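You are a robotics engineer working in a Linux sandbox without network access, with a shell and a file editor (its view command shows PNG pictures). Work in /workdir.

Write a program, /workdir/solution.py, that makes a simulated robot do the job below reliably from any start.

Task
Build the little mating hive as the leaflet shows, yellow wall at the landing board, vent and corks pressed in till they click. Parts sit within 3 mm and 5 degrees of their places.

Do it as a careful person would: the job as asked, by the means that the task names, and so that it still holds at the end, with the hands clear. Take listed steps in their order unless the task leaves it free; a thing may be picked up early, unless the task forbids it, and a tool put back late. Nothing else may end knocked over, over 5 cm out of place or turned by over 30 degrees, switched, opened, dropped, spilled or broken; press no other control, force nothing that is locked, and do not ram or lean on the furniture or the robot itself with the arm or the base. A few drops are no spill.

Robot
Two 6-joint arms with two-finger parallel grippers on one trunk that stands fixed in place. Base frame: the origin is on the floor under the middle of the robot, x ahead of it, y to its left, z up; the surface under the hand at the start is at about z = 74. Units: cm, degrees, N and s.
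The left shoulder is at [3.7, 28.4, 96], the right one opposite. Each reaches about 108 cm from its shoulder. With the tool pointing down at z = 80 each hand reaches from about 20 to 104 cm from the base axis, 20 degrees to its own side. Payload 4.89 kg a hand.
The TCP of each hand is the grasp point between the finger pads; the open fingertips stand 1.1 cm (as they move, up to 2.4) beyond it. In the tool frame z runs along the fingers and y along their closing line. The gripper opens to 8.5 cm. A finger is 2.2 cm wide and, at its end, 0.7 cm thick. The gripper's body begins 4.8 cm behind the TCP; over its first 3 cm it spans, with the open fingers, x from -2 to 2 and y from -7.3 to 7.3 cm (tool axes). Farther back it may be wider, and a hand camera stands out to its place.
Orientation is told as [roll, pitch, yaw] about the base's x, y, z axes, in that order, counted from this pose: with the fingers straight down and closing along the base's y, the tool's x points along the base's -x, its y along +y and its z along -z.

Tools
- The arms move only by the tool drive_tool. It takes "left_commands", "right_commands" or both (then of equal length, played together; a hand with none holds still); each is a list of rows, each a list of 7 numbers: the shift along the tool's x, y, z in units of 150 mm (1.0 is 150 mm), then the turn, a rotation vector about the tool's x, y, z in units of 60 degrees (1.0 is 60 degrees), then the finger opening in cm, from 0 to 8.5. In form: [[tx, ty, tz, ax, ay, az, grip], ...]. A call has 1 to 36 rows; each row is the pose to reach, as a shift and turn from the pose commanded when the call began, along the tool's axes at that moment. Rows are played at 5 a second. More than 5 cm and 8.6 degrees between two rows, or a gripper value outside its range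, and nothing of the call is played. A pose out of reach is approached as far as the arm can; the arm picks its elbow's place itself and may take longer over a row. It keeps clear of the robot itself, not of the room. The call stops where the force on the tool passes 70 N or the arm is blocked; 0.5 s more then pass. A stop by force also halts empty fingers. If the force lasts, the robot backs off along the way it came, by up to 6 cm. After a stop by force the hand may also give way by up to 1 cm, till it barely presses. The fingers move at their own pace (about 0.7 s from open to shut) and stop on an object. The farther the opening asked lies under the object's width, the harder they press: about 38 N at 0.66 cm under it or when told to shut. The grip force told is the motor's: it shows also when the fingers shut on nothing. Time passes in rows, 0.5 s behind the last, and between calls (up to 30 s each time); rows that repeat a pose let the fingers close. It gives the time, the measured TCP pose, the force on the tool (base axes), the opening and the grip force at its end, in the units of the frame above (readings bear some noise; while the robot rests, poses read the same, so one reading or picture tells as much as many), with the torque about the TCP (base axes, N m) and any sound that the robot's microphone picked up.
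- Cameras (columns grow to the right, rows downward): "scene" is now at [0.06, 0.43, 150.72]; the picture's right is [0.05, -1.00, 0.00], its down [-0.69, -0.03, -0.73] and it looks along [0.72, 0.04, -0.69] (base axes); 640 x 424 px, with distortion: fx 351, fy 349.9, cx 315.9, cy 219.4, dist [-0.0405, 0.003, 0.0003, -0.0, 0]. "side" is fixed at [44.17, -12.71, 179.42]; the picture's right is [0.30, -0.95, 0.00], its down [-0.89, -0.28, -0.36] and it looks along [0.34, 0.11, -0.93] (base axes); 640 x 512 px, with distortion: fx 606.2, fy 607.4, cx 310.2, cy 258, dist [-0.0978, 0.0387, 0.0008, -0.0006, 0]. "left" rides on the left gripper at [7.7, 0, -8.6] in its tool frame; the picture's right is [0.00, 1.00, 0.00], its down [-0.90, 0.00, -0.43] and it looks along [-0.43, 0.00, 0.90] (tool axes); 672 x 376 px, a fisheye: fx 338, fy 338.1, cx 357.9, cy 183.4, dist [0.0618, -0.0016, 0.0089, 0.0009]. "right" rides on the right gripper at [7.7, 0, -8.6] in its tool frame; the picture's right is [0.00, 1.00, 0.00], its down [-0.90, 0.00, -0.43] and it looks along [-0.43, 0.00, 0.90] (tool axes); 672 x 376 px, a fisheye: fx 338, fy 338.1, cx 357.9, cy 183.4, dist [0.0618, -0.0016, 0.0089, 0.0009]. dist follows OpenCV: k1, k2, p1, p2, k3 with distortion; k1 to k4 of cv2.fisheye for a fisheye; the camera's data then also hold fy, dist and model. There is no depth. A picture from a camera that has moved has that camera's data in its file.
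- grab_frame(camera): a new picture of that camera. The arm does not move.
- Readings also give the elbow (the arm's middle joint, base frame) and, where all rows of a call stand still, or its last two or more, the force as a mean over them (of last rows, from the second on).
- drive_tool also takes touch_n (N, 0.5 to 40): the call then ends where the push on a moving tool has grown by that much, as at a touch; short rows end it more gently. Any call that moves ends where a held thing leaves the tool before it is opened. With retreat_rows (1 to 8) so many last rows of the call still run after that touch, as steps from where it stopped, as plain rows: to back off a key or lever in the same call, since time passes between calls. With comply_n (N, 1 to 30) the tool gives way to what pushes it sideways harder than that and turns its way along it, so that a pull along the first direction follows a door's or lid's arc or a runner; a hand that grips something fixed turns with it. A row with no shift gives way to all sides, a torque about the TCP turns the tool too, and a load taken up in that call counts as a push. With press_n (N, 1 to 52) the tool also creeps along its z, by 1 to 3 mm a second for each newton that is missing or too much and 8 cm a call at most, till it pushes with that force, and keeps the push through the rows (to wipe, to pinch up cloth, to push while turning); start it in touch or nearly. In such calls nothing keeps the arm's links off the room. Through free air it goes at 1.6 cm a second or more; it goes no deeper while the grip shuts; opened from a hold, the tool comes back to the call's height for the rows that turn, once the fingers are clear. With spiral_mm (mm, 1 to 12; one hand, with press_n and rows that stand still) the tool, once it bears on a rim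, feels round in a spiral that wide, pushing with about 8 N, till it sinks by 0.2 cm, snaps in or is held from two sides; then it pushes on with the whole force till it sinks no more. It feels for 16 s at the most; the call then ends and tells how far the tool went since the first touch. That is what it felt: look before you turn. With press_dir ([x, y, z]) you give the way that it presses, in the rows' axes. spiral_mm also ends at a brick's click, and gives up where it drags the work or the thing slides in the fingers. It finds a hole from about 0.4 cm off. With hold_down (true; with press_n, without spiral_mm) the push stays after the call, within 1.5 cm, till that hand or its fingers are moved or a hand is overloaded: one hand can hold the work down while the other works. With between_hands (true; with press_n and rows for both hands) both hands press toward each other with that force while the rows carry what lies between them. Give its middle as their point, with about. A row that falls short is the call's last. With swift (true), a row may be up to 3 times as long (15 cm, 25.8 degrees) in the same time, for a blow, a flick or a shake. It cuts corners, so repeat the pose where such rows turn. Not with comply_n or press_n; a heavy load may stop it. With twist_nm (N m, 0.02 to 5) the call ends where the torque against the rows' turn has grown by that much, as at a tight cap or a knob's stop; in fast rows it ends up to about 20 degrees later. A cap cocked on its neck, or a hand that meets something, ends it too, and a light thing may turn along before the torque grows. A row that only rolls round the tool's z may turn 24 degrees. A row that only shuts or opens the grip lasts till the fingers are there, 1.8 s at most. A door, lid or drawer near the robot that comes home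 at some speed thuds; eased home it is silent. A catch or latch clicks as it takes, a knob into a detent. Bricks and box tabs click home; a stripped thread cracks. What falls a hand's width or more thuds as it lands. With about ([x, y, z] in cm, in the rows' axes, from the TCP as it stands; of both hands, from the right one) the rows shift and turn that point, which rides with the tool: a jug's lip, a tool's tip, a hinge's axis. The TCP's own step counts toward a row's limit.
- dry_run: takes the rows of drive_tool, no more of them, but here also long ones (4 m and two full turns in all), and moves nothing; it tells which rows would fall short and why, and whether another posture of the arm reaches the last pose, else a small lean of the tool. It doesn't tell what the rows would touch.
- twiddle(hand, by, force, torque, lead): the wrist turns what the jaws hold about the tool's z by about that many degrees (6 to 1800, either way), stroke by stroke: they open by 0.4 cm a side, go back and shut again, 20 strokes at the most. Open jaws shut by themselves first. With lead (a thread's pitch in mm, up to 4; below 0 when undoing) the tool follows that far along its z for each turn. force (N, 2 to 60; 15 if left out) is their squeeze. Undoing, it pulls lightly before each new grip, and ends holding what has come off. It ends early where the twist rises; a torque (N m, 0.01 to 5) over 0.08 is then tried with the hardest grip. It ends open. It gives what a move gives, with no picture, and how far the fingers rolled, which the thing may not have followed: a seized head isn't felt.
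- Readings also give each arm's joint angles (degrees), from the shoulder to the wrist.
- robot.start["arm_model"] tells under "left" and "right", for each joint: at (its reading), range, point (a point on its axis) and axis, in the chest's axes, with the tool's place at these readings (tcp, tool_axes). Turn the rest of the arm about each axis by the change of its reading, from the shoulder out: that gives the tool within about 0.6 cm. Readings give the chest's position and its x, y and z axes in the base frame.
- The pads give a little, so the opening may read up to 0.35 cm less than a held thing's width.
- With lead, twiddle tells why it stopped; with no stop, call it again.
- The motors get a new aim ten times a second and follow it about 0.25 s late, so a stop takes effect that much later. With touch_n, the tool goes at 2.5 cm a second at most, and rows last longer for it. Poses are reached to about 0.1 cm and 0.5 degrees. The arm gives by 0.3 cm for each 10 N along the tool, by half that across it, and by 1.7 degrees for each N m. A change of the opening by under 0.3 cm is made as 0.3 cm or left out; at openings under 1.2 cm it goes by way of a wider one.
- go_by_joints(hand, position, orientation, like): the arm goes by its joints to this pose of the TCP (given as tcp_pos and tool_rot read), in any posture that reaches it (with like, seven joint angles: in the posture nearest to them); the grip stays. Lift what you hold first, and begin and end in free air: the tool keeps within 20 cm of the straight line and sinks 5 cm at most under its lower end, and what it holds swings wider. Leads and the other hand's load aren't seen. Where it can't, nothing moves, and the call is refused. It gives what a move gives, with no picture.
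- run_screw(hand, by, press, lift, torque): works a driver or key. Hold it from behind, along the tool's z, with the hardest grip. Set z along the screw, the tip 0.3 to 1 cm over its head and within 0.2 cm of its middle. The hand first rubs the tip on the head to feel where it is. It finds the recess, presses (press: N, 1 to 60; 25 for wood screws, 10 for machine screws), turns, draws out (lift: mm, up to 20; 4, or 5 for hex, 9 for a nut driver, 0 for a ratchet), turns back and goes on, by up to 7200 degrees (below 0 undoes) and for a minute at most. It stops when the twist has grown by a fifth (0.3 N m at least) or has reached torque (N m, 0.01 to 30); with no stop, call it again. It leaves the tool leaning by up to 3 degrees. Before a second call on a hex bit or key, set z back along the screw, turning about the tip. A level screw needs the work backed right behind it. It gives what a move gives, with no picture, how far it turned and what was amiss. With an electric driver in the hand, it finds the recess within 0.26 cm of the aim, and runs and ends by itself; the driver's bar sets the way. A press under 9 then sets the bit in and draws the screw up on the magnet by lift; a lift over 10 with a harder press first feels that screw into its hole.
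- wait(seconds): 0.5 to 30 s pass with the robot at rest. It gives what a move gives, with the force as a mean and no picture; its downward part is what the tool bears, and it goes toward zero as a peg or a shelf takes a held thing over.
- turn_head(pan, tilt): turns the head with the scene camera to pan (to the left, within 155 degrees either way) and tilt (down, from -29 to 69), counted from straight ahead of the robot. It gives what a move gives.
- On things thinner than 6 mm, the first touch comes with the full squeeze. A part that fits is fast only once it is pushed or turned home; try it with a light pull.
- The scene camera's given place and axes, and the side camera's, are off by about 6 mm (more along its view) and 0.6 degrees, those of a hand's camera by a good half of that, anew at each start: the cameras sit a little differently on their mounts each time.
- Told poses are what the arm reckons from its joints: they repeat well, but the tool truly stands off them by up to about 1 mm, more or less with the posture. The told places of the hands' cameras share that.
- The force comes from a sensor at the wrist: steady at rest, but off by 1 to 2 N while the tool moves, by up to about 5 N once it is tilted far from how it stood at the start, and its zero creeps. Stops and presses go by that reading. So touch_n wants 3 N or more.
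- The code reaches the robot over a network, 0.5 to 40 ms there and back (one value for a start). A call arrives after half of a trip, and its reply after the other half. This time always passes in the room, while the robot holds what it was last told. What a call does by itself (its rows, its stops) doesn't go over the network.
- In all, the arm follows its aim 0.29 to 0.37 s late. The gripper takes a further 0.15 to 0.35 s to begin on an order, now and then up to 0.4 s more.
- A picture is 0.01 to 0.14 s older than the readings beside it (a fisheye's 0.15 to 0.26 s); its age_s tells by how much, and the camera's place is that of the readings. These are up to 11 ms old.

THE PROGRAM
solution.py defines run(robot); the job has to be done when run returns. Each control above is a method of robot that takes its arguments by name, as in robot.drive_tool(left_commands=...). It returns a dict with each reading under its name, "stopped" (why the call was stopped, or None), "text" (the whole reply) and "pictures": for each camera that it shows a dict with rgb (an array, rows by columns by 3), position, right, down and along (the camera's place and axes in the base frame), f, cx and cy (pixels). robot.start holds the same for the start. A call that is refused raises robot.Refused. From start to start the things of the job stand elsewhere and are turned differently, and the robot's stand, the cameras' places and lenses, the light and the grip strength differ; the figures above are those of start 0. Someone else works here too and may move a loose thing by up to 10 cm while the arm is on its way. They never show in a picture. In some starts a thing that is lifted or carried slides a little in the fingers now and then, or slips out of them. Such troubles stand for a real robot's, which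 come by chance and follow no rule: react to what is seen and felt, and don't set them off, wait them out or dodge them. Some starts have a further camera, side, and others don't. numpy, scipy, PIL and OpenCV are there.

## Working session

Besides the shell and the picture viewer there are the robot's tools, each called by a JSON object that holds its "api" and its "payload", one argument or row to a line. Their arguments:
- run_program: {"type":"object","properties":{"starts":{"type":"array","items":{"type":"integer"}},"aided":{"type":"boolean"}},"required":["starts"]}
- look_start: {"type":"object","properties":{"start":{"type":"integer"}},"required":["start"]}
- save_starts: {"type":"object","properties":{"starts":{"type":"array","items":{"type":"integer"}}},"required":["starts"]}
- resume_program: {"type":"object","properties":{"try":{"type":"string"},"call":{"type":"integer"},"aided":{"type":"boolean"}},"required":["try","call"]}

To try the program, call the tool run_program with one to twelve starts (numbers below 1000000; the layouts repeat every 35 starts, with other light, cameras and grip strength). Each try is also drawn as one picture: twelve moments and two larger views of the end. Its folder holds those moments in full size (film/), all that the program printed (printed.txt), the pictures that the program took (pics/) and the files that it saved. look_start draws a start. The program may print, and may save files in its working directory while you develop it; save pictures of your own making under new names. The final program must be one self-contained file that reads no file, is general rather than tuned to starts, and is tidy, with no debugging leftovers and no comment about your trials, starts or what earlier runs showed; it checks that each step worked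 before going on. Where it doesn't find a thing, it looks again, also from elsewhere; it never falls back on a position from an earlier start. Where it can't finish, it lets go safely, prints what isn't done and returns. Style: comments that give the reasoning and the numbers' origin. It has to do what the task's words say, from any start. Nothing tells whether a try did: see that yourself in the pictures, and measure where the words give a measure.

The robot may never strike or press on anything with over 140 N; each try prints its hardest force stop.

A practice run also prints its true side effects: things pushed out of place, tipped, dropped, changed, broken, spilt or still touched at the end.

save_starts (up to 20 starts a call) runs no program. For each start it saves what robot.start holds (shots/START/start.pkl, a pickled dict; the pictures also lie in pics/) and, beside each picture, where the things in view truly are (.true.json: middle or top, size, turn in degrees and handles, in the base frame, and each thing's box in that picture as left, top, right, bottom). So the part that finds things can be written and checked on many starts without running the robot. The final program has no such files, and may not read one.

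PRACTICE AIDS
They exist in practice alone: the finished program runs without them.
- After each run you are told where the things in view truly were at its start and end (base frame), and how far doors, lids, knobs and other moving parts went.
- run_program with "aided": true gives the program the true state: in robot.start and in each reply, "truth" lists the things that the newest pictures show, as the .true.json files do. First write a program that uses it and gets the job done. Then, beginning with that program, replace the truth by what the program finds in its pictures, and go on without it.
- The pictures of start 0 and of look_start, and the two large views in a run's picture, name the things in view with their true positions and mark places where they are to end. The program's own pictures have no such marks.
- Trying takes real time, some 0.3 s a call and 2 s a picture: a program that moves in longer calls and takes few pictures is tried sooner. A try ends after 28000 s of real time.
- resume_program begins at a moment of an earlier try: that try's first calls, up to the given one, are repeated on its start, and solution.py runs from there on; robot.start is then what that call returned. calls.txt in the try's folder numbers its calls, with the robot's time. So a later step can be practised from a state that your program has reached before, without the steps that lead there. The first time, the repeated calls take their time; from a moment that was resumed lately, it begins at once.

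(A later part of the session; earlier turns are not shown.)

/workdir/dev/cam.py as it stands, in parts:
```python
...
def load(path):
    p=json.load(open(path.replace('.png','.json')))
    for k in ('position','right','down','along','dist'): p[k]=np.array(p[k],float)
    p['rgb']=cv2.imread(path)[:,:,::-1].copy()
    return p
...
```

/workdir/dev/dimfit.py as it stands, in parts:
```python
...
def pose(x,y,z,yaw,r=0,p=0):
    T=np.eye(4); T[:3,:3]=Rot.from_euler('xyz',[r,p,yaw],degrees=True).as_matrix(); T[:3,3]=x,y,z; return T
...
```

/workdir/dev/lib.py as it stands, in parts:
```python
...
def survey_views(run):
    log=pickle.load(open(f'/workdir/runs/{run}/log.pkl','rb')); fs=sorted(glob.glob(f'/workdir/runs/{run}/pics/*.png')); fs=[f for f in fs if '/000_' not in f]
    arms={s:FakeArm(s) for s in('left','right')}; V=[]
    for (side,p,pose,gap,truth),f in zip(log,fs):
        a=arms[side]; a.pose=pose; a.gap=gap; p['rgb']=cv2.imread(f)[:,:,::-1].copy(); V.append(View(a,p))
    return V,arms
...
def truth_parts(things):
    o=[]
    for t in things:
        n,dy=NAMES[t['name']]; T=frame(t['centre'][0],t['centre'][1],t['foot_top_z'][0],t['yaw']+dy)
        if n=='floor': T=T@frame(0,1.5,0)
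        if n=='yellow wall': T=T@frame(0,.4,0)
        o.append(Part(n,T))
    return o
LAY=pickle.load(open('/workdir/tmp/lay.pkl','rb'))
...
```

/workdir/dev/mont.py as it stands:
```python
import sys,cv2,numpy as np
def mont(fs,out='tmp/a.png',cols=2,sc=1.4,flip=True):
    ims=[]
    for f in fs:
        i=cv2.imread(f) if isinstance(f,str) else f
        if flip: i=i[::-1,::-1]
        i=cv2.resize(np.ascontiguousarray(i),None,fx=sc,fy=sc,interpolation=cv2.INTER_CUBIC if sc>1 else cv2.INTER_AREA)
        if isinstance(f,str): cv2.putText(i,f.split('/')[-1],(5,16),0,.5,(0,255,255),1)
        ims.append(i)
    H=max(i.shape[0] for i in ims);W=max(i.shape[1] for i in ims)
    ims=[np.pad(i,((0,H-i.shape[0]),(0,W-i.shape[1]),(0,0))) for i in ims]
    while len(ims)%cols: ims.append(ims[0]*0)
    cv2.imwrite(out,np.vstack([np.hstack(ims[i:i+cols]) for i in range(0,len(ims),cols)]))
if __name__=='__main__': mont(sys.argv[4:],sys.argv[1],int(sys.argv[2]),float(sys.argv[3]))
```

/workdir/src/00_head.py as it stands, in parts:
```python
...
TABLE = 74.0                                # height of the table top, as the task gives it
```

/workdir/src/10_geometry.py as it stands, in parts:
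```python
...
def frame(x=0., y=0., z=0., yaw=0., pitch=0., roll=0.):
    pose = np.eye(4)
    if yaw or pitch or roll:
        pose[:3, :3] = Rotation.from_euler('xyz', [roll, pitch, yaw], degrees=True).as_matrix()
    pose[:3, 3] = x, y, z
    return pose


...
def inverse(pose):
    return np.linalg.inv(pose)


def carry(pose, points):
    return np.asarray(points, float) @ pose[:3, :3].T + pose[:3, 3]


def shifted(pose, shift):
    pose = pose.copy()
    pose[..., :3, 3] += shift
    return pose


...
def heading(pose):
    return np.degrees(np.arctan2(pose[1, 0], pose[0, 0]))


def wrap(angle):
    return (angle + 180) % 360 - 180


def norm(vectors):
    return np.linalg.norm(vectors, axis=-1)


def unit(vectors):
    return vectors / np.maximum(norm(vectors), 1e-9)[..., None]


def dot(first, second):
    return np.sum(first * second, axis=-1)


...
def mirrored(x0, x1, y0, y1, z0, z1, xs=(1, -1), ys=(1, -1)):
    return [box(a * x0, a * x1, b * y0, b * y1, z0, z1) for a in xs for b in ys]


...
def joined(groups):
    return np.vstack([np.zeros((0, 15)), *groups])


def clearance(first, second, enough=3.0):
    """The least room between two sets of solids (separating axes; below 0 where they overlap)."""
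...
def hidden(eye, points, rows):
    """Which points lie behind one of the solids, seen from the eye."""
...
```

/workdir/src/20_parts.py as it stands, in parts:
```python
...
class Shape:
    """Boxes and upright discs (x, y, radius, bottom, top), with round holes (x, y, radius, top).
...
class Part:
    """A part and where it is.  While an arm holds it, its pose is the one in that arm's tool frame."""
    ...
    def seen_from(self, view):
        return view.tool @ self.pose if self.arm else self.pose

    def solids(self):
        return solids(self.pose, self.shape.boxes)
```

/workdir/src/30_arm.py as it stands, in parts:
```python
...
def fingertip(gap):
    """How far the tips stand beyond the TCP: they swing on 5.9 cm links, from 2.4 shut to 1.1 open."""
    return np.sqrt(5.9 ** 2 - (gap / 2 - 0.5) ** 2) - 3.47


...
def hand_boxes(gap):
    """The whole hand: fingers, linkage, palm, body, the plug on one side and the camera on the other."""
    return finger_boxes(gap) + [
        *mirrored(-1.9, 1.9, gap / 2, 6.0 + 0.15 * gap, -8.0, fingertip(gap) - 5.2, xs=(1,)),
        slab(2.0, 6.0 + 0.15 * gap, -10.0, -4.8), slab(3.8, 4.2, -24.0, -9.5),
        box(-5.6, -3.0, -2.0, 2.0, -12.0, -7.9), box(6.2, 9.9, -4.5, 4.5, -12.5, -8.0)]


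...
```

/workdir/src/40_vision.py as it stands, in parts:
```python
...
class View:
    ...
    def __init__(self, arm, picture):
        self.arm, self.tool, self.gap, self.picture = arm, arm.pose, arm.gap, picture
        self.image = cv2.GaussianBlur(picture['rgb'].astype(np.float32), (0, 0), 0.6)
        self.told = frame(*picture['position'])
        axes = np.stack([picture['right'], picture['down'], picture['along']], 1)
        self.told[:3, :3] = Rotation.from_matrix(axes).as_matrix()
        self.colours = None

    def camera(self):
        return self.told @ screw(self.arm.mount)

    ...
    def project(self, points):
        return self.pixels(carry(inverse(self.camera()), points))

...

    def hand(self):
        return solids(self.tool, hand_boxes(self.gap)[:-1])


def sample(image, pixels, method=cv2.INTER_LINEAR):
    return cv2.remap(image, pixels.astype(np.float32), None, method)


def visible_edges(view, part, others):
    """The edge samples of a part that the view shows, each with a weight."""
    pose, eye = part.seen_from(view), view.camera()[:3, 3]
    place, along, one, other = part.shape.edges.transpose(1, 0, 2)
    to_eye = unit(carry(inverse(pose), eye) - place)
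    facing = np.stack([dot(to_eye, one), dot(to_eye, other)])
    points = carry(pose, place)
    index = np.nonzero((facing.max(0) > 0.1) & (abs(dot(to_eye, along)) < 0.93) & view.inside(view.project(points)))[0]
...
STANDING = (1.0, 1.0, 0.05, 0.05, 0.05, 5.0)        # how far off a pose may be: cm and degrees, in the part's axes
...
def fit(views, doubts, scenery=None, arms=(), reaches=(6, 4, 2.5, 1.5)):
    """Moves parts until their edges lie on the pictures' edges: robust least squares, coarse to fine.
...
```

View /workdir/tmp/m.png

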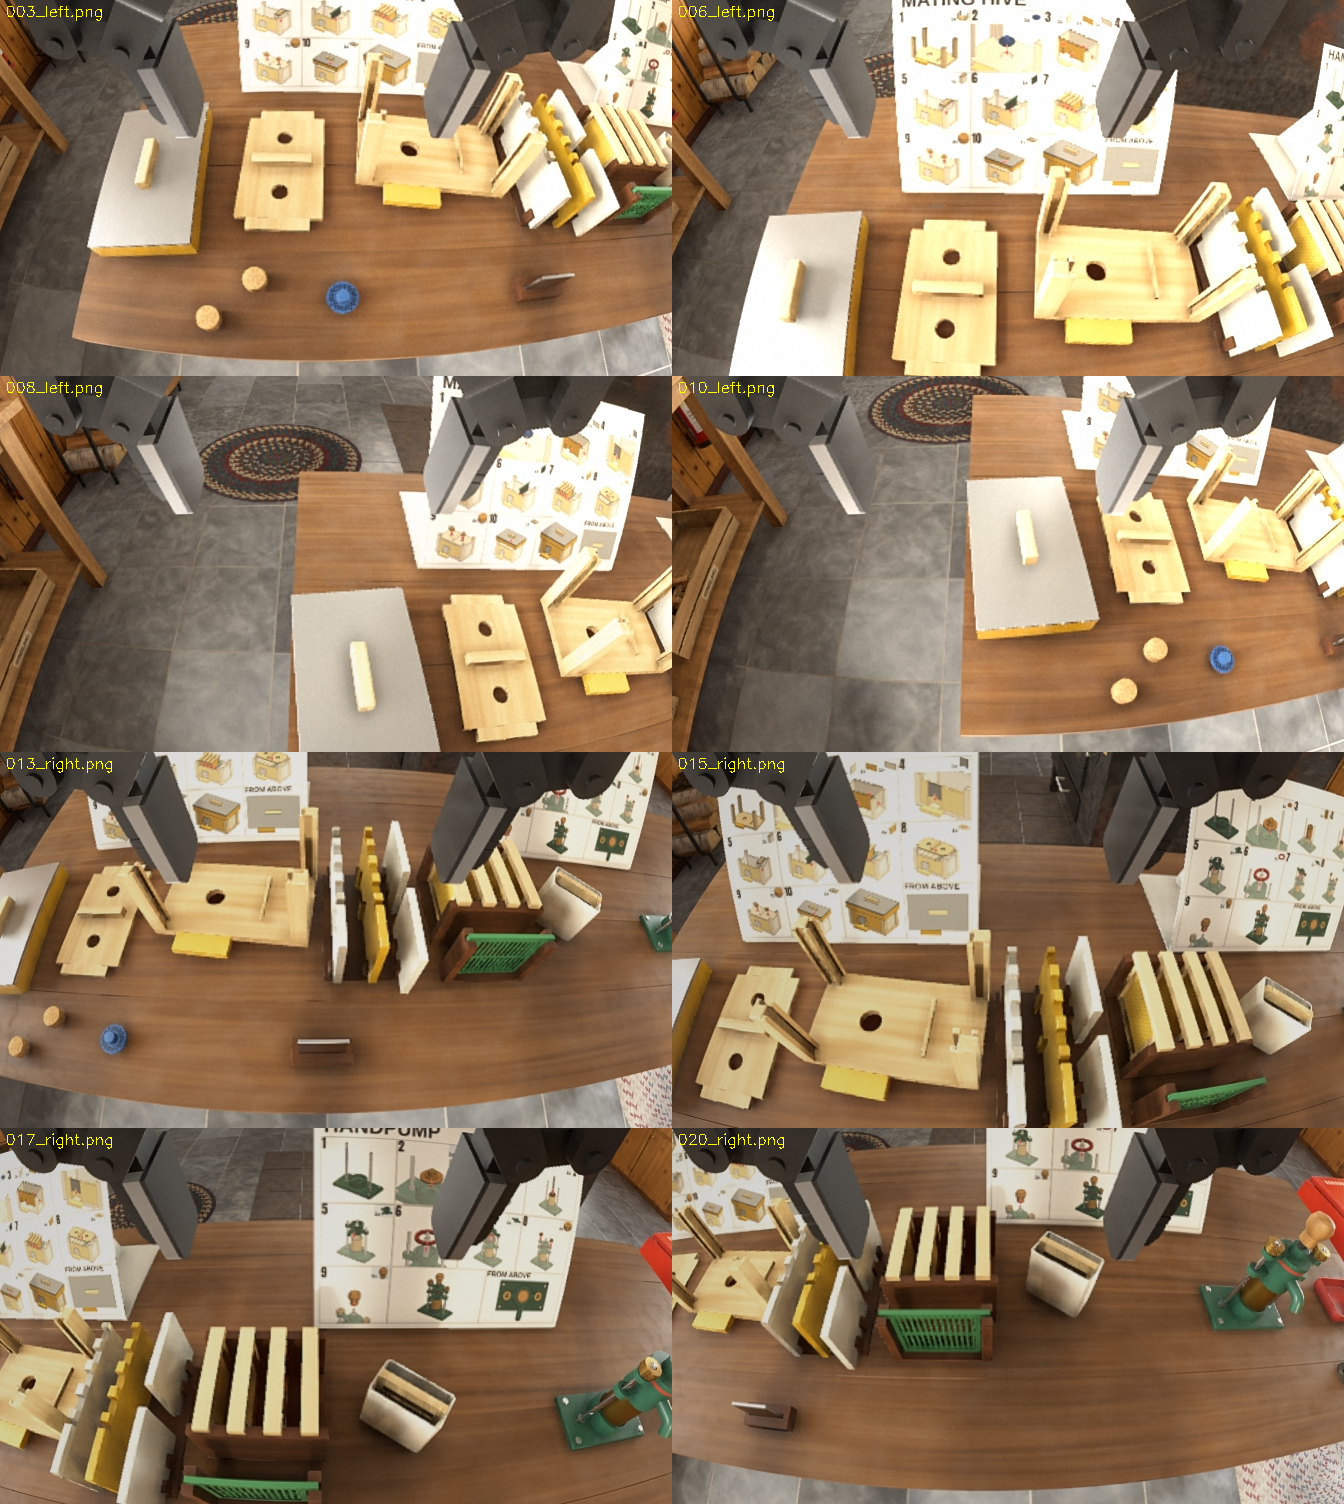

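View /workdir/tmp/leaf.png

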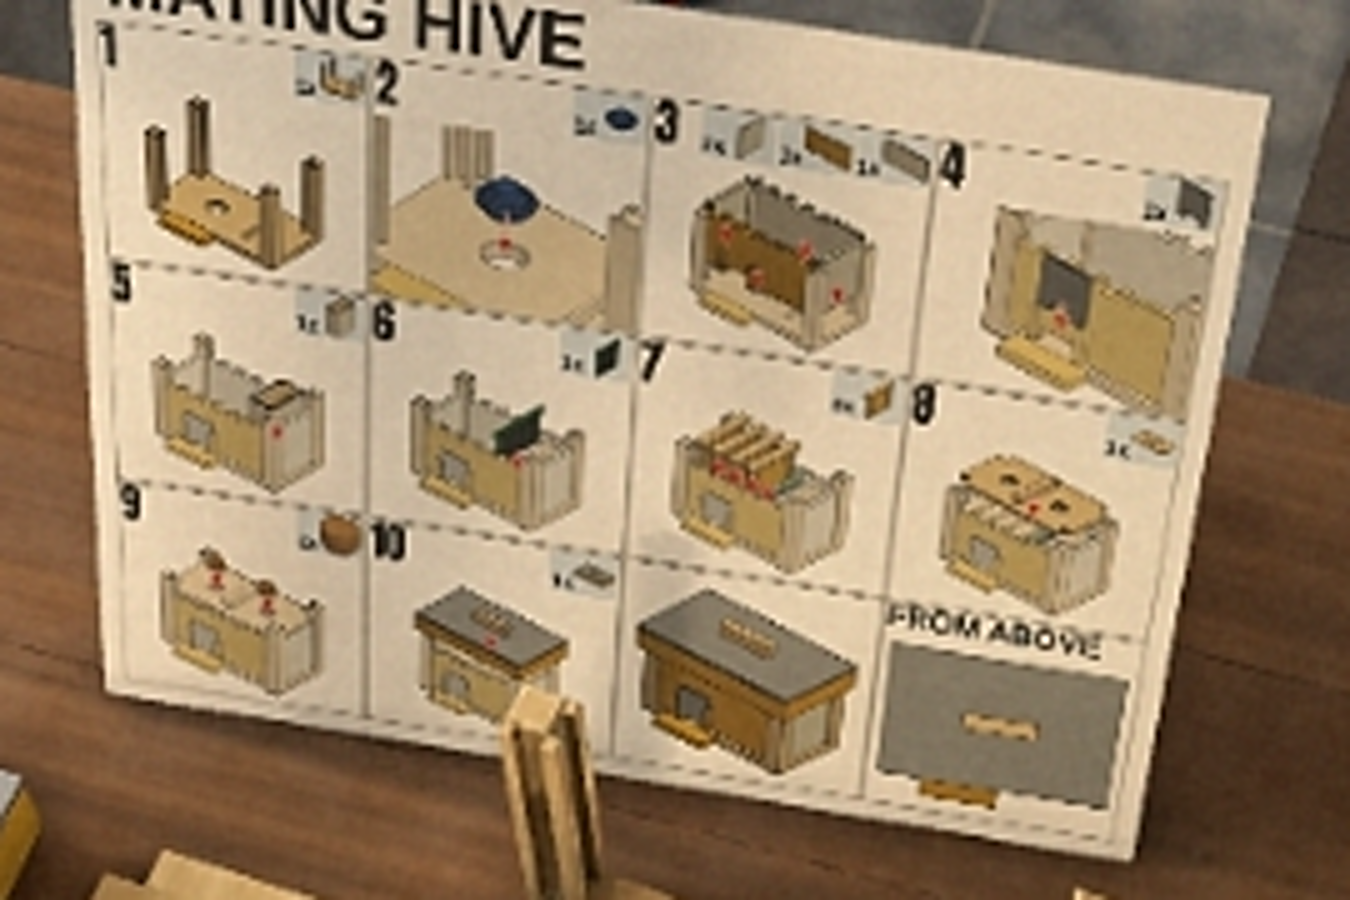

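```bash
cd /workdir && ./py -c "
from lib import *
for s in range(35):
    P=truth_parts(LAY[s]) if isinstance(LAY[s],list) else None
    d={}
    for p in P: d.setdefault(p.name,[]).append(p)
    f=lambda n:'%s(%.0f,%.0f,%.0f)'%(n[:3],d[n][0].pose[0,3],d[n][0].pose[1,3],heading(d[n][0].pose)) if n in d else n+'?'
    print(s,*[f(n) for n in('floor','white wall','gate','excluder','crown board','roof','feeder','vent','cork')])
"
```

```text
0 flo(89,4,-96) whi(84,-11,-180) gat(65,-9,-90) exc(76,-32,90) cro(81,26,-3) roo(80,43,-2) fee(65,-38,8) ven(63,18,139) cor(62,30,-61)
1 flo(86,6,-99) whi(84,-11,-180) gat(65,-9,-90) exc(76,-32,90) cro(73,29,-1) roo(81,45,-3) fee(75,-50,-179) ven(68,-31,-122) cor(65,14,27)
2 flo(82,5,-91) whi(87,-11,177) gat(65,-9,-90) exc(76,-32,90) cro(87,26,1) roo(84,44,3) fee(65,7,48) ven(94,-5,114) cor(66,20,-124)
3 flo(88,4,-96) whi(84,-11,-180) gat(65,-9,-90) exc(76,-32,90) cro(86,27,-2) roo(83,46,-175) fee(86,-49,-126) ven(66,18,-12) cor(62,35,-60)
4 flo(84,16,-92) whi(84,-1,-180) gat(65,1,-90) exc(76,-22,90) cro(84,37,1) roo(84,53,-5) fee(66,12,114) ven(70,-2,105) cor(67,36,2)
5 flo(85,4,-99) whi(84,-11,-180) gat(65,-9,-90) exc(76,-32,90) cro(84,27,0) roo(80,45,-1) fee(88,-45,2) ven(63,1,-56) cor(62,19,63)
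6 flo(81,19,-92) whi(84,4,-180) gat(65,6,-90) exc(76,-17,90) cro(83,41,-5) roo(81,59,6) fee(91,-33,-147) ven(64,-11,-137) cor(62,39,-126)
7 flo(85,15,177) whi(84,-1,-180) gat(65,1,-90) exc(76,-22,90) cro(84,39,1) roo(81,56,-1) fee(64,-25,15) ven(68,13,177) cor(66,20,58)
8 flo(82,6,176) whi(84,-11,-180) gat(65,-9,-90) exc(76,-32,90) cro(84,25,2) roo(81,43,3) fee(70,-46,-12) ven(103,-8,-156) cor(63,6,-4)
9 flo(91,14,-89) whi(89,-1,-180) gat(70,1,-90) exc(81,-22,90) cro(88,35,0) roo(84,54,-5) fee(69,-16,-77) ven(69,23,149) cor(72,16,-23)
10 flo(96,6,-89) whi(89,-11,-180) gat(70,-9,-90) exc(81,-32,90) cro(85,26,1) roo(88,44,4) fee(80,0,96) ven(69,34,68) cor(69,8,-116)
11 flo(89,5,-86) whi(84,-11,-180) gat(65,-9,-90) exc(76,-32,90) cro(86,27,-1) roo(83,44,1) fee(65,-21,84) ven(66,39,-144) cor(65,22,101)
12 flo(84,10,95) whi(84,-6,-180) gat(65,-4,-90) exc(76,-27,90) cro(83,32,0) roo(71,48,5) fee(65,-16,-39) ven(64,5,-139) cor(72,1,86)
13 flo(85,24,-94) whi(84,9,-180) gat(65,11,-90) exc(76,-12,90) cro(87,49,1) roo(74,65,-1) fee(66,-1,128) ven(64,49,76) cor(64,30,-118)
14 flo(84,7,-24) whi(84,-11,-180) gat(65,-9,-90) exc(76,-32,90) cro(84,26,2) roo(80,43,2) fee(64,-31,-57) ven(64,5,24) cor(66,30,145)
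15 flo(84,16,-90) whi(84,-1,-180) gat(65,1,-90) exc(76,-22,90) cro(82,37,178) roo(81,53,1) fee(66,-19,-26) ven(67,16,88) cor(96,26,28)
16 flo(91,10,-102) whi(89,-6,-180) gat(70,-4,-90) exc(81,-27,90) cro(90,32,-1) roo(88,49,5) fee(70,-16,-36) ven(70,9,102) cor(75,29,-100)
17 flo(86,16,-85) whi(84,-1,-180) gat(65,1,-90) exc(76,-22,90) cro(78,36,3) roo(78,55,-7) fee(69,-20,-105) ven(70,24,-147) cor(68,17,-108)
18 flo(84,14,-91) whi(84,-1,-180) gat(65,1,-90) exc(76,-22,90) cro(78,36,-6) roo(78,54,-5) fee(65,-14,-78) ven(67,19,-109) cor(63,13,-116)
19 flo(88,27,-86) whi(84,9,-180) gat(65,11,-90) exc(76,-12,90) cro(88,47,-3) roo(84,64,-1) fee(70,6,-88) ven(63,30,-109) cor(63,38,-85)
20 flo(80,11,-84) whi(84,-6,-180) gat(65,-4,-90) exc(76,-27,90) cro(84,32,0) roo(82,47,0) fee(66,-24,70) ven(62,27,-179) cor(63,9,-126)
21 flo(85,11,102) whi(84,-6,-180) gat(65,-4,-90) exc(76,-27,90) cro(84,32,0) roo(83,48,0) fee(65,-23,-46) ven(70,-7,103) cor(63,36,91)
22 flo(90,8,-146) whi(90,-6,179) gat(70,-4,-90) exc(81,-27,90) cro(91,33,9) roo(80,51,178) fee(70,-24,163) ven(70,11,-104) cor(76,-9,163)
23 flo(80,25,72) whi(84,9,-180) gat(65,11,-90) exc(76,-12,90) cro(86,47,-1) roo(74,64,-6) fee(63,-1,91) ven(65,29,-103) cor(64,45,124)
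24 flo(82,7,-85) whi(84,-11,-180) gat(65,-9,-90) exc(76,-32,90) cro(84,27,0) roo(82,44,3) fee(65,-21,-99) ven(67,1,-63) cor(66,20,137)
25 flo(84,16,-87) whi(84,-1,-180) gat(65,1,-90) exc(76,-22,90) cro(80,36,0) roo(80,54,3) fee(66,-18,-171) ven(67,12,-110) cor(68,19,-70)
26 flo(80,14,-6) whi(84,-6,-180) gat(65,-4,-90) exc(76,-27,90) cro(84,31,4) roo(80,50,173) fee(63,-24,56) ven(69,-10,-88) cor(68,27,-165)
27 flo(80,20,-103) whi(84,4,-180) gat(65,6,-90) exc(76,-17,90) cro(84,41,1) roo(79,59,-1) fee(66,-20,63) ven(63,22,-54) cor(63,45,36)
28 flo(82,14,-84) whi(82,-1,180) gat(65,1,-90) exc(76,-22,90) cro(84,37,0) roo(81,54,0) fee(68,-29,-75) ven(67,29,97) cor(63,42,-169)
29 flo(84,6,-90) whi(84,-11,-180) gat(65,-9,-90) exc(76,-32,90) cro(85,27,-5) roo(80,44,5) fee(66,-24,166) ven(66,0,106) cor(98,16,-47)
30 flo(87,19,-80) whi(84,4,-180) gat(65,6,-90) exc(76,-17,90) cro(82,41,1) roo(78,59,-6) fee(65,17,45) ven(66,31,129) cor(60,40,-23)
31 flo(88,10,-104) whi(84,-6,-180) gat(65,-4,-90) exc(76,-27,90) cro(83,32,0) roo(83,49,-5) fee(67,-28,82) ven(66,34,-56) cor(62,14,114)
32 flo(82,21,-93) whi(84,4,-180) gat(65,6,-90) exc(76,-17,90) cro(83,41,0) roo(80,59,-2) fee(67,-23,-65) ven(61,34,93) cor(65,41,173)
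33 flo(88,13,-86) whi(84,-1,-180) gat(65,1,-90) exc(76,-22,90) cro(89,34,2) roo(81,54,-5) fee(86,-37,-146) ven(66,42,-1) cor(64,26,-85)
34 flo(84,10,-4) whi(84,-11,-180) gat(65,-9,-90) exc(76,-32,90) cro(85,27,0) roo(82,43,-2) fee(67,-20,127) ven(77,-5,-88) cor(66,29,-157)
```

```bash
cd /workdir && python3 - <<'E'
import re
s=open('src/40_vision.py').read()
s=s.replace('''        self.colours = None

    def camera''','''
    def camera''')
s=s.replace('''    def hand(self):
        return solids(self.tool, hand_boxes(self.gap)[:-1])
''','''    def hand(self):
        return solids(self.tool, hand_boxes(self.gap)[:-1])

    def clear_of(self, rows):
        """A picture that is 1 where none of the solids covers the view."""
        lens, (height, width) = self.picture, self.image.shape[:2]
        pixels = np.stack(np.meshgrid(np.arange(2, width, 4), np.arange(2, height, 4)), -1)
        flat = (pixels - [lens['cx'], lens['cy']]) / [lens['f'], lens['fy']]
        angle = norm(flat)
        for _ in range(5):
            angle = norm(flat) / np.polyval([*lens['dist'][::-1], 1], angle ** 2)
        rays = np.dstack([unit(flat) * np.sin(angle)[..., None], np.cos(angle)]).reshape(-1, 3)
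        clear = ~hidden(self.camera()[:3, 3], carry(self.camera(), 100 * rays), rows).reshape(angle.shape)
        return cv2.resize(cv2.erode(clear.astype(np.float32), np.ones((3, 3))), (width, height))
''')
open('src/40_vision.py','w').write(s)
E
cat > src/50_finding.py <<'E'


# ---------------------------------------------------------------- finding things

def pads(arm, gap):
    """The open pads as a part: those of their edges that stand out clearly in the arm's own camera."""
    inner, tip = gap / 2 - 0.045, fingertip(gap) + 0.055
    shape = Shape(mirrored(-1.1, 1.1, inner, inner + 0.69, tip - 3.85, tip, xs=(1,)), spacing=0.15)
    (x, y, z), way = shape.edges[:, 0].T, abs(shape.edges[:, 1]).argmax(1)
    inside = abs(y) < inner + 0.1
    shape.edges = shape.edges[(way == 2) & (z < tip - 0.45) & ((x < 0) == inside)
                              | (way == 0) & (abs(x) < 0.6) & (z > tip - 0.1) & inside
                              | (way == 1) & (x > 0) & (z < tip - 1) & ~inside]
    return Part('pads', np.eye(4), shape, arm)


def contrasts(view, image, poses, edges):
    """For each pose of a body, how well the image changes colour right across its edges (0 to 1)."""
    relative = inverse(view.camera()) @ poses
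    place = edges[:, 0] @ relative[:, :3, :3].transpose(0, 2, 1) + relative[:, None, :3, 3]
    pixel = view.pixels(place)
    tangent = unit(view.pixels(place + 0.01 * edges[:, 1] @ relative[:, :3, :3].transpose(0, 2, 1)) - pixel)
    seen = sample(slants(image, 1.0), pixel)
    return -np.mean(seen[..., 0] * (tangent[..., 0] ** 2 - tangent[..., 1] ** 2) + seen[..., 1] * 2 * tangent.prod(-1), 1)


def slants(image, blur):
    """The direction of the colour change at each pixel as cosine and sine of twice its angle.

    Their length levels off at 1 for clear edges, so that no single strong edge outweighs the rest.
    """
    across, down = (cv2.Sobel(image, cv2.CV_32F, *order, scale=1 / 8) for order in ((1, 0), (0, 1)))
    parts = np.dstack([dot(across, across) - dot(down, down), 2 * dot(across, down)])
    parts = cv2.GaussianBlur(parts, (0, 0), blur)
    return parts / (norm(parts) + 100)[..., None]


def find_mount(arm, views):
    """Finds how the camera sits on its mount from where its own fingers show.

    The fingers stand still in all pictures, so the mean picture shows them against a blur.
    """
    fingers, steps = pads(arm, views[0].gap), np.arange(-1.1, 1.11, 0.1)
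    shifts = np.array(list(itertools.product(steps, repeat=3)))
    poses = shifted(np.tile(views[0].tool, (len(shifts), 1, 1)), -shifts @ views[0].told[:3, :3].T)
    arm.mount = np.zeros(6)
    scores = contrasts(views[0], np.mean([view.image for view in views], 0), poses, fingers.shape.edges)
    arm.mount[:3] = shifts[scores.argmax()]
    fit(views, {fingers: [0.005] * 6}, lambda view, part: joined([]), [arm], reaches=(3, 2, 1.5))
    return fingers


# Ranges of log(red / green), log(green / blue) and brightness, wide enough for any colour cast.
COLOURS = {
    'table': ((0.26, 0.6), (0.25, 0.6), (40, 140)), 'pale': ((-0.03, 0.27), (-0.05, 0.48), (110, 255)),
    'yellow': ((-0.03, 0.4), (0.52, 2.5), (90, 255)), 'green': ((-0.9, -0.12), (0.05, 0.8), (30, 255)),
    'blue': ((-0.8, -0.12), (-0.8, -0.18), (30, 255)),
}
PAINT = {'yellow wall': 'yellow', 'excluder': 'green', 'vent': 'blue'}      # all other parts are pale on top
CELL = 0.3                                  # a chart's cell


def likeness(image, colour):
    """1 where a pixel has the colour, fading to 0 just outside its ranges."""
    red, green, blue = np.moveaxis(np.log(image + 8), -1, 0)
    beyond = [np.maximum(low - value, value - high) / soft for value, (low, high), soft
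              in zip((red - green, green - blue, image.mean(-1)), COLOURS[colour], (0.06, 0.15, 30))]
    return np.clip(1 - np.max(beyond, 0), 0, 1)


class Chart:
    """What some views show on level planes.  What truly lies in a plane shows alike in all of them."""

    def __init__(self, views, low, high, covers=lambda view: view.hand()):
        self.views, self.low = views, np.array(low, float)
        self.cells = np.stack(np.meshgrid(*(np.arange(a, b, CELL) for a, b in zip(low, high))), -1)
        self.masks = [view.clear_of(covers(view)) for view in views]
        self.layers = {}

    def projections(self, height):
        """Each view's picture laid onto the plane, with a weight that prefers near, steep views."""
        points = np.dstack([self.cells, np.full(self.cells.shape[:2], height)])
        for view, mask in zip(self.views, self.masks):
            pixels, sight = view.project(points), view.camera()[:3, 3] - points
            weight = sample(mask, pixels) * view.inside(pixels) * np.clip(unit(sight)[..., 2] * 25 / norm(sight), 0, 1) ** 2
            yield sample(cv2.GaussianBlur(view.image, (0, 0), 0.8), pixels), weight.astype(np.float32)

    def layer(self, height, colour):
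        """Edge directions (two channels) and the colour's likeness in one plane."""
        key = round(height, 1), colour
        if key not in self.layers:
            total, weights = 0, 0.02
            for image, weight in self.projections(height):
                total = total + np.dstack([slants(image, 0.6), likeness(image, colour)]) * weight[..., None]
                weights = weights + weight
            self.layers[key] = np.ascontiguousarray(np.moveaxis(total, -1, 0) / weights, np.float32)
        return self.layers[key]

    def candidates(self, name, rest, count):
        """The poses at which the part's upper faces fit best.  rest is its pose at x = y = yaw = 0."""
        shape, colour = SHAPES[name], PAINT.get(name, 'pale')
        place = carry(rest, shape.edges[:, 0])
        along, one, other = (shape.edges[:, k] @ rest[:3, :3].T for k in (1, 2, 3))
        upper = np.nonzero((np.maximum(one[:, 2], other[:, 2]) > 0.9)
                           & ~hidden(np.array([0, 0, 1e3]), place + 0.07 * (one + other), solids(rest, shape.opaque)))[0]
        upper = upper[np.unique(np.linspace(0, len(upper) - 1, 70).astype(int))]
        place, along, outward = place[upper], along[upper], (one + other)[upper]
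        radius = norm(place[:, :2]).max()
        border = int(radius / CELL) + 2
        layers = {z: np.pad(self.layer(z, colour), ((0, 0), (border, border), (border, border)))
                  for z in np.unique(place[:, 2].round(1))}
        rows, columns = self.cells.shape[:2]

        def window(point, channel):
            column, row = np.round(point[:2] / CELL).astype(int) + border
            return layers[point[2].round(1)][channel, row:row + rows, column:column + columns]

        found = []
        # Neighbouring yaws move the part's far end by two cells; a round part needs one yaw.
        for yaw in [0] if shape.discs and rest[2, 2] > 0.9 else np.linspace(0, 360, int(np.pi * radius / CELL), endpoint=False):
            turn = frame(yaw=yaw)
            edge, tint = np.zeros((2, rows, columns), np.float32)
            for point, way, out in zip(carry(turn, place), carry(turn, along), carry(turn, outward)):
                cv2.scaleAdd(window(point, 0), way[1] ** 2 - way[0] ** 2, edge, edge)
                cv2.scaleAdd(window(point, 1), -2 * way[0] * way[1], edge, edge)
                tint += window(point - out * [0.25, 0.25, 0], 2)
            score = edge * tint / len(place) ** 2
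            peaks = np.argwhere((score == cv2.dilate(score, np.ones((5, 5)))) & (score > 0.4 * score.max()) & (score > 0.03))
            found += [(score[row, column], *self.cells[row, column], yaw) for row, column in peaks]
        best = []
        for _, x, y, yaw in sorted(found, reverse=True):
            if all(np.hypot(x - a, y - b) > 1.5 or abs(wrap(yaw - c)) > 25 for a, b, c in best):
                best.append((x, y, yaw))
            if len(best) == count:
                break
        return [frame(x, y, 0, yaw) @ rest for x, y, yaw in best]
E
cat > tmp/d1.py <<'E'
from lib import *
cal=pickle.load(open('tmp/cal12.pkl','rb'))
FOOT={'end wall':.5,'yellow wall':.5,'white wall':.5,'gate':.4,'excluder':.7,'frame':1.8}
for s in map(int,sys.argv[1:]):
    V,arms=survey_views(f'009_start{s}'); t=time.time()
    for k,a in arms.items():
        f=find_mount(a,[v for v in V if v.arm is a]); print(s,k,a.mount,cal[s][0][k],'%.2f'%f.support)
    print('t',time.time()-t)
    C=Chart(V,(52,-62),(110,80)); T=[Part(n,p) for n,p in cal[s][1]]
    for name in SHAPES:
        t=time.time(); c=C.candidates(name,frame(z=TABLE+FOOT.get(name,0)),12); t1=time.time()-t; o=[]
        for p in c:
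            P=Part(name,p); fit(V,{P:STANDING})
            ok=[norm(q.pose[:2,3]-P.pose[:2,3])<.4 and (name in('cork','vent') or abs(wrap((heading(q.pose)-heading(P.pose))*(1 if name in('floor','white wall','yellow wall') else 2)))<5) for q in T if q.name==name]
            o.append('%2d%s'%(P.support*100,'*' if any(ok) else ' '))
        print('%-12s %.1f %.1f'%(name,t1,time.time()-t-t1),*o)
E
./py tmp/d1.py 3
```

```text
3 left [ 0.04  0.13  0.04 -0.01 -0.06 -0.22] [ 0.1   0.17 -0.13 -0.14 -0.1  -0.17] 0.66
3 right [-0.02 -0.06  0.75  0.04 -0.02 -0.04] [ 0.02 -0.02  0.69  0.04  0.   -0.14] 0.63
t 0.6176834106445312
floor        1.2 1.3 64* 54  15  10  18   8  29   9  16  20  16   7 
vent         0.3 0.0 69*
end wall     0.4 0.2 22  24  23  24  24  27  22  25  28  61* 24  24 
yellow wall  1.0 0.4 50* 34  30  26  29  11  10  11   9  30  25  20 
white wall   0.7 0.3 60* 47  12  17  38  33  34  31  20  44  37  44 
gate         0.3 0.2 59* 59* 29  29  34  34  29  29  43  43  46  46 
feeder       0.6 0.3 70* 69* 33  35  20  32  32  25  32  25  26  34 
excluder     0.5 0.2 62* 62* 28  28  19  19  23  27  24  21  17  19 
frame        0.5 0.3 43* 46* 48* 45* 45* 46* 47* 45* 27  27  28  42 
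crown board  0.9 0.5 64* 64* 22  23  23  23  23  30  23  22  19  29 
cork         0.2 0.1 58* 60  18  29 
roof         1.1 0.4 72* 72* 41  37  27  15  42  15  23  40  32  20 
```

```bash
cd /workdir && python3 - <<'E'
s=open('src/50_finding.py').read()
s=s.replace('''    def candidates(self, name, rest, count):
        """The poses at which the part's upper faces fit best.  rest is its pose at x = y = yaw = 0."""''','''    def candidates(self, name, rest):
        """Scores and poses at which the part's upper faces fit, best first.  rest is its pose at x = y = yaw = 0."""''')
s=s[:s.index('        best = []\n')]+'''        tried = []
        for score, x, y, yaw in sorted(found, reverse=True)[:3000]:
            if all(np.hypot(x - a, y - b) > 1.5 or abs(wrap(yaw - c)) > 25 for a, b, c in tried):
                tried.append((x, y, yaw))
                yield score, frame(x, y, 0, yaw) @ rest
'''
open('src/50_finding.py','w').write(s)
E
cat > src/60_bench.py <<'E'


# ---------------------------------------------------------------- what stands on the table

# The leaflet's parts, those first that are hardest to mistake for another.
BILL = ['roof', 'floor', 'crown board', 'feeder', 'yellow wall', 'excluder', *['frame'] * 4, 'white wall',
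        'end wall', 'end wall', 'gate', 'vent', 'cork', 'cork']
AREA = (45, -70), (112, 85)                 # the part of the room that the hands can work in


def rest_pose(name):
    return frame(z=TABLE - (RACKS[name][0][2] if name in RACKS else 0))


class Bench:
    """The parts, their racks and whatever else is in the way."""

    def __init__(self):
        self.parts, self.racks = [], {}
        self.foreign = joined([])
        self.cells = self.bare = None       # a chart's cells, and which of them are table with nothing foreign on it

    def named(self, name):
        return [part for part in self.parts if part.name == name]

    def standing(self, but=(), core=False):
        """The solids of the racks and of the parts that no hand holds."""
        return joined([solids(part.pose, part.shape.opaque if core else part.shape.boxes)
                       for part in self.parts if not part.arm and part not in but] + list(self.racks.values()))

    def covers(self, view, but=()):
        return joined([view.hand()] + [solids(part.seen_from(view), part.shape.opaque)
                                       for part in self.parts if part.arm is view.arm and part not in but])

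    def scenery(self, view, part):
        """What may hide a part in a view."""
        if part.name == 'pads':
            return joined([])
        return joined([self.covers(view, [part]), self.standing([part], core=True)])

    def find(self, name, chart, rest, but=()):
        """The best place for such a part that no known part takes, or None if nothing looks like it."""
        taken = joined([solids(part.pose, part.shape.opaque) for part in self.parts if not part.arm and part not in but])
        vacant = (found for found in chart.candidates(name, rest)
                  if clearance(solids(found[1], SHAPES[name].opaque), taken) > -0.3)
        best, merit = None, 0
        for score, pose in itertools.islice(vacant, 6):
            part = Part(name, pose)
            rack = solids(pose, [RACKS[name]] if name in RACKS and rest[2, 2] > 0.9 else [])
            fit(chart.views, {part: STANDING}, lambda view, _: joined([self.covers(view), taken, rack]))
            LOG.append('%d/%d'%(100*score,100*part.support))
            if part.support > 0.4 and score * part.support ** 2 > merit:
                best, merit = part, score * part.support ** 2
        return best

    def missing(self):
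        return [name for index, name in enumerate(BILL) if BILL[:index].count(name) >= len(self.named(name))]

    def take_stock(self, views, fingers):
        """Finds the parts that are still missing, then fits all parts and the cameras' mounts together."""
        chart = Chart(views, *AREA)
        for name in self.missing():
            LOG.append('\n'+name)
            part = self.find(name, chart, rest_pose(name))
            if part:
                self.parts.append(part)
                if name in RACKS:
                    self.racks[part] = solids(part.pose, [RACKS[name]])
        doubts = {**{part: STANDING for part in self.parts}, **{part: [0.005] * 6 for part in fingers}}
        fit(views, doubts, self.scenery, [part.arm for part in fingers], reaches=(4, 2.5, 1.5, 1.5))
        self.map_table(chart)

    def map_table(self, chart):
        """Marks where the table shows, and puts a column over all that stands on it and is no part."""
        known = self.standing()
        votes, sights = 0, 0
        for view, (image, weight) in zip(chart.views, chart.projections(TABLE)):
            weight = weight * sample(view.clear_of(known), view.project(np.dstack([chart.cells, TABLE + 0 * weight])))
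            votes, sights = votes + weight * likeness(image, 'table'), sights + weight
        seen, share = sights > 0.02, votes / (sights + 1e-6)
        # The table is the convex outline of the largest patch that all views agree on.
        agreed = cv2.morphologyEx(np.uint8(seen & (share > 0.7)), cv2.MORPH_OPEN, np.ones((5, 5)))
        outline = cv2.convexHull(max(cv2.findContours(agreed, cv2.RETR_EXTERNAL, cv2.CHAIN_APPROX_SIMPLE)[0], key=cv2.contourArea))
        table = cv2.fillConvexPoly(np.zeros_like(agreed), outline, 1)
        strange = cv2.morphologyEx(np.uint8(seen & (share < 0.15)) & table, cv2.MORPH_OPEN, np.ones((5, 5)))
        self.cells, self.bare = chart.cells, table & ~strange
        self.debug=table,strange,share,seen
E
cat > tmp/d2.py <<'E'
from lib import *
import lib
cal=pickle.load(open('tmp/cal12.pkl','rb')); ims=[]
for s in map(int,sys.argv[2:]):
    lib.LOG=[]
    V,arms=survey_views(f'009_start{s}'); t=time.time()
    F=[find_mount(a,[v for v in V if v.arm is a]) for a in arms.values()]
    B=Bench(); B.take_stock(V,F); T=[Part(n,p) for n,p in cal[s][1]]
    if sys.argv[1]=='v': print(*lib.LOG)
    bad=[]
    for q in T:
        ok=[norm(q.pose[:2,3]-P.pose[:2,3])<.4 and (q.name in('cork','vent') or abs(wrap((heading(q.pose)-heading(P.pose))*(1 if q.name in('floor','white wall','yellow wall') else 2)))<5) for P in B.named(q.name)]
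        if not any(ok): bad.append(q.name)
    print(s,'%.1f'%(time.time()-t),'missing',B.missing(),'bad',bad,*['%d'%(100*p.support) for p in B.parts+F],[p.pose[:2,3].round(0) for p in B.named('cork')])
    table,strange,share,seen=B.debug
    im=np.dstack([table*120,share*seen*200,strange*255]).astype(np.uint8); ims.append(im.transpose(1,0,2)[::-1,::-1])
    pickle.dump(B,open(f'tmp/bench{s}.pkl','wb'))
while len(ims)%3: ims.append(ims[0]*0)
cv2.imwrite('tmp/a.png',np.vstack([np.hstack(ims[i:i+3]) for i in range(0,len(ims),3)]))
E
./py tmp/d2.py v 3; ./py tmp/d2.py q 0 1 2 3 4 5 6 7 8 9 10 11
```

```text
roof 82/72 81/72 41/50 37/41 37/41 31/29 
floor 48/64 27/54 20/14 20/17 18/15 18/29 
crown board 78/65 74/66 22/29 21/36 21/19 21/19 
feeder 67/70 67/69 38/33 36/31 36/28 35/38 
yellow wall 30/62 27/43 25/37 22/29 22/34 21/23 
excluder 83/77 81/77 26/26 25/23 25/26 22/23 
frame 87/63 86/66 85/69 82/65 80/69 79/63 
frame 87/63 86/66 82/65 79/63 79/66 75/65 
frame 87/63 82/65 79/63 75/65 54/44 50/44 
frame 87/63 79/63 54/44 50/44 48/42 46/41 
white wall 45/67 39/49 37/39 36/36 35/35 35/38 
end wall 82/72 81/72 78/67 77/67 49/38 48/52 
end wall 78/67 77/67 49/38 48/52 47/12 47/52 
gate 83/77 83/77 83/72 82/72 78/36 77/36 
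vent 65/69 
cork 84/58 83/61 
cork 84/58
3 17.2 missing [] bad [] 77 69 73 77 74 79 76 80 74 76 73 75 72 79 73 70 67 61 62 [array([68., 29.]), array([62., 35.])]
0 16.2 missing [] bad [] 73 65 71 74 71 79 74 78 72 73 74 77 70 76 65 72 69 65 67 [array([74.,  6.]), array([62., 30.])]
1 15.8 missing ['gate'] bad ['gate'] 78 75 79 77 71 76 83 83 82 77 78 82 74 73 77 75 73 64 [array([ 67., -18.]), array([65., 14.])]
2 15.1 missing [] bad [] 77 71 72 68 71 78 82 76 76 76 75 73 68 71 69 73 71 62 63 [array([66., 20.]), array([65., 33.])]
3 15.6 missing [] bad [] 77 69 73 77 74 79 76 80 74 76 73 75 72 79 73 70 67 61 62 [array([68., 29.]), array([62., 35.])]
4 15.6 missing ['yellow wall', 'end wall', 'cork'] bad ['yellow wall', 'end wall', 'gate', 'cork'] 68 70 75 68 80 76 61 54 71 71 60 0 72 67 64 38 [array([69., 26.])]
5 15.9 missing [] bad ['gate'] 74 70 70 68 71 80 84 78 75 72 76 76 67 0 77 78 68 65 60 [array([62., 19.]), array([64., 12.])]
6 16.2 missing [] bad ['frame'] 70 66 69 65 71 76 71 72 68 60 68 69 66 80 69 60 75 61 78 [array([62., 39.]), array([65., 21.])]
7 15.9 missing ['cork'] bad ['gate'] 69 67 71 73 64 76 77 74 70 72 70 72 65 69 68 71 64 69 [array([66., 20.])]
8 15.4 missing [] bad ['gate'] 77 73 71 71 72 74 85 79 77 74 79 76 70 0 70 70 70 62 54 [array([63.,  5.]), array([63., 27.])]
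9 16.1 missing [] bad ['gate'] 78 74 75 80 77 85 81 81 83 75 79 77 75 0 74 74 77 69 76 [array([76., 11.]), array([72., 16.])]
10 16.4 missing [] bad [] 77 63 69 72 66 85 81 77 78 74 73 75 71 71 65 76 71 60 46 [array([78., 12.]), array([69.,  8.])]
11 15.4 missing [] bad ['frame'] 75 66 71 65 68 75 71 74 71 80 70 71 67 75 71 74 68 71 57 [array([65., 22.]), array([68.,  4.])]
```

View /workdir/tmp/a.png

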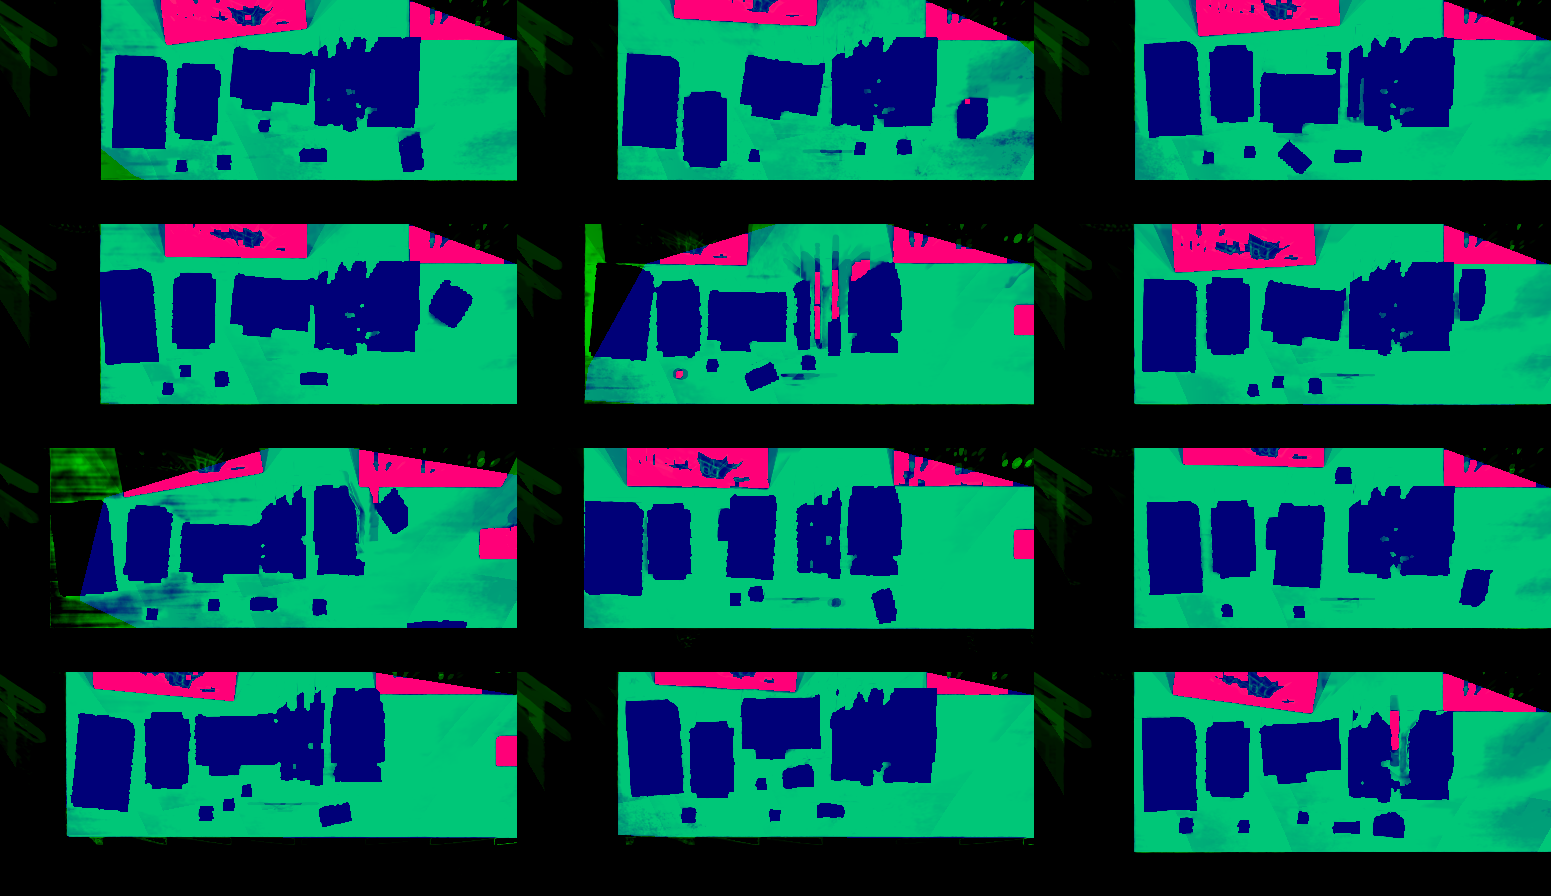

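```bash
cd /workdir && ls src && ./py tmp/d2.py v 4 5 6 7 11 | grep -v -E "^(roof|floor|crown|feeder|excl|vent)"
```

```text
00_head.py
10_geometry.py
20_parts.py
30_arm.py
40_vision.py
50_finding.py
60_bench.py

yellow wall 34/31 30/34 25/31 23/27 22/28 22/29 
frame 86/50 85/47 84/50 83/47 83/45 80/48 
frame 85/47 83/47 83/45 80/48 80/45 78/48 
frame 83/45 80/48 80/45 78/48 47/33 45/32 
frame 83/45 80/45 47/33 45/32 44/42 43/42 
white wall 42/52 40/32 39/35 38/30 37/36 36/27 
end wall 78/34 78/34 76/44 75/44 55/21 54/27 
end wall 78/32 78/32 55/21 54/27 54/27 52/20 
gate 83/60 83/60 81/70 80/69 79/44 79/44 
cork 81/52 78/38 
cork 78/38
4 20.2 missing ['yellow wall', 'end wall', 'cork'] bad ['yellow wall', 'end wall', 'gate', 'cork'] 68 70 75 68 80 76 61 54 71 71 60 0 72 67 64 38 [array([69., 26.])]

yellow wall 34/64 32/47 25/41 23/38 23/35 20/37 
frame 88/75 87/76 85/72 85/82 79/75 78/76 
frame 88/75 87/76 85/72 79/75 78/76 78/72 
frame 88/75 85/72 79/75 78/72 54/50 48/48 
frame 85/72 78/72 54/50 48/48 48/51 45/60 
white wall 43/75 42/54 34/42 33/41 33/39 32/38 
end wall 78/75 78/75 73/66 72/66 54/16 53/16 
end wall 73/66 72/66 54/16 53/16 50/24 49/25 
gate 84/78 84/78 83/80 83/80 80/43 80/43 
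cork 85/67 85/76 35/32 
cork 85/67 35/32
5 20.0 missing [] bad ['gate'] 74 70 70 68 71 80 84 78 75 72 76 76 67 0 77 78 68 65 60 [array([62., 19.]), array([64., 12.])]

yellow wall 31/49 26/40 24/36 23/31 22/29 20/32 
frame 86/54 85/60 82/56 82/60 82/54 80/57 
frame 86/54 82/56 82/54 80/57 77/50 72/50 
frame 86/54 82/54 77/50 72/50 50/66 49/54 
frame 77/50 72/50 50/66 49/54 48/63 47/36 
white wall 39/34 38/37 37/55 37/27 37/33 36/28 
end wall 75/50 75/50 73/51 72/22 72/51 71/22 
end wall 73/53 72/22 72/53 71/22 70/22 69/22 
gate 81/68 81/67 77/50 77/51 77/51 77/51 
cork 87/55 79/53 
cork 79/53
6 20.7 missing [] bad ['frame'] 70 66 69 65 71 76 71 72 68 60 68 69 66 80 69 60 75 61 78 [array([62., 39.]), array([65., 21.])]

yellow wall 34/52 30/37 24/33 23/31 20/33 19/28 
frame 87/73 84/75 81/68 79/69 75/74 74/75 
frame 87/73 81/68 79/69 75/74 71/68 71/69 
frame 81/68 79/69 71/68 71/69 43/48 41/43 
frame 79/69 71/69 43/48 41/43 41/51 41/34 
white wall 42/64 40/38 40/43 37/37 36/41 35/31 
end wall 80/68 80/68 78/58 78/58 50/38 49/38 
end wall 78/61 78/61 50/38 49/38 46/30 46/34 
gate 81/57 81/57 80/45 80/45 79/60 78/60 
cork 62/71 31/24 29/27 28/39 27/23 26/25 
cork 31/24 29/27 28/39 27/23 26/25 26/26
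7 20.4 missing ['cork'] bad ['gate'] 69 67 71 73 64 76 77 74 70 72 70 72 65 69 68 71 64 69 [array([66., 20.])]

yellow wall 32/54 31/40 25/33 23/30 22/27 21/17 
frame 87/59 87/57 86/65 85/65 85/57 84/59 
frame 87/59 87/57 85/57 84/59 82/53 77/53 
frame 87/57 85/57 82/53 77/53 48/39 47/69 
frame 82/53 77/53 48/39 47/70 47/39 45/36 
white wall 44/60 41/46 36/34 35/33 35/32 33/33 
end wall 78/63 76/63 76/30 75/60 75/25 74/60 
end wall 76/31 75/60 75/26 74/61 62/22 61/26 
gate 83/60 83/60 82/70 82/70 81/66 81/66 
cork 82/72 80/64 34/22 
cork 80/64 34/22
11 19.4 missing [] bad ['frame'] 75 66 71 65 68 75 71 74 71 80 70 71 67 75 71 74 68 71 57 [array([65., 22.]), array([68.,  4.])]
```

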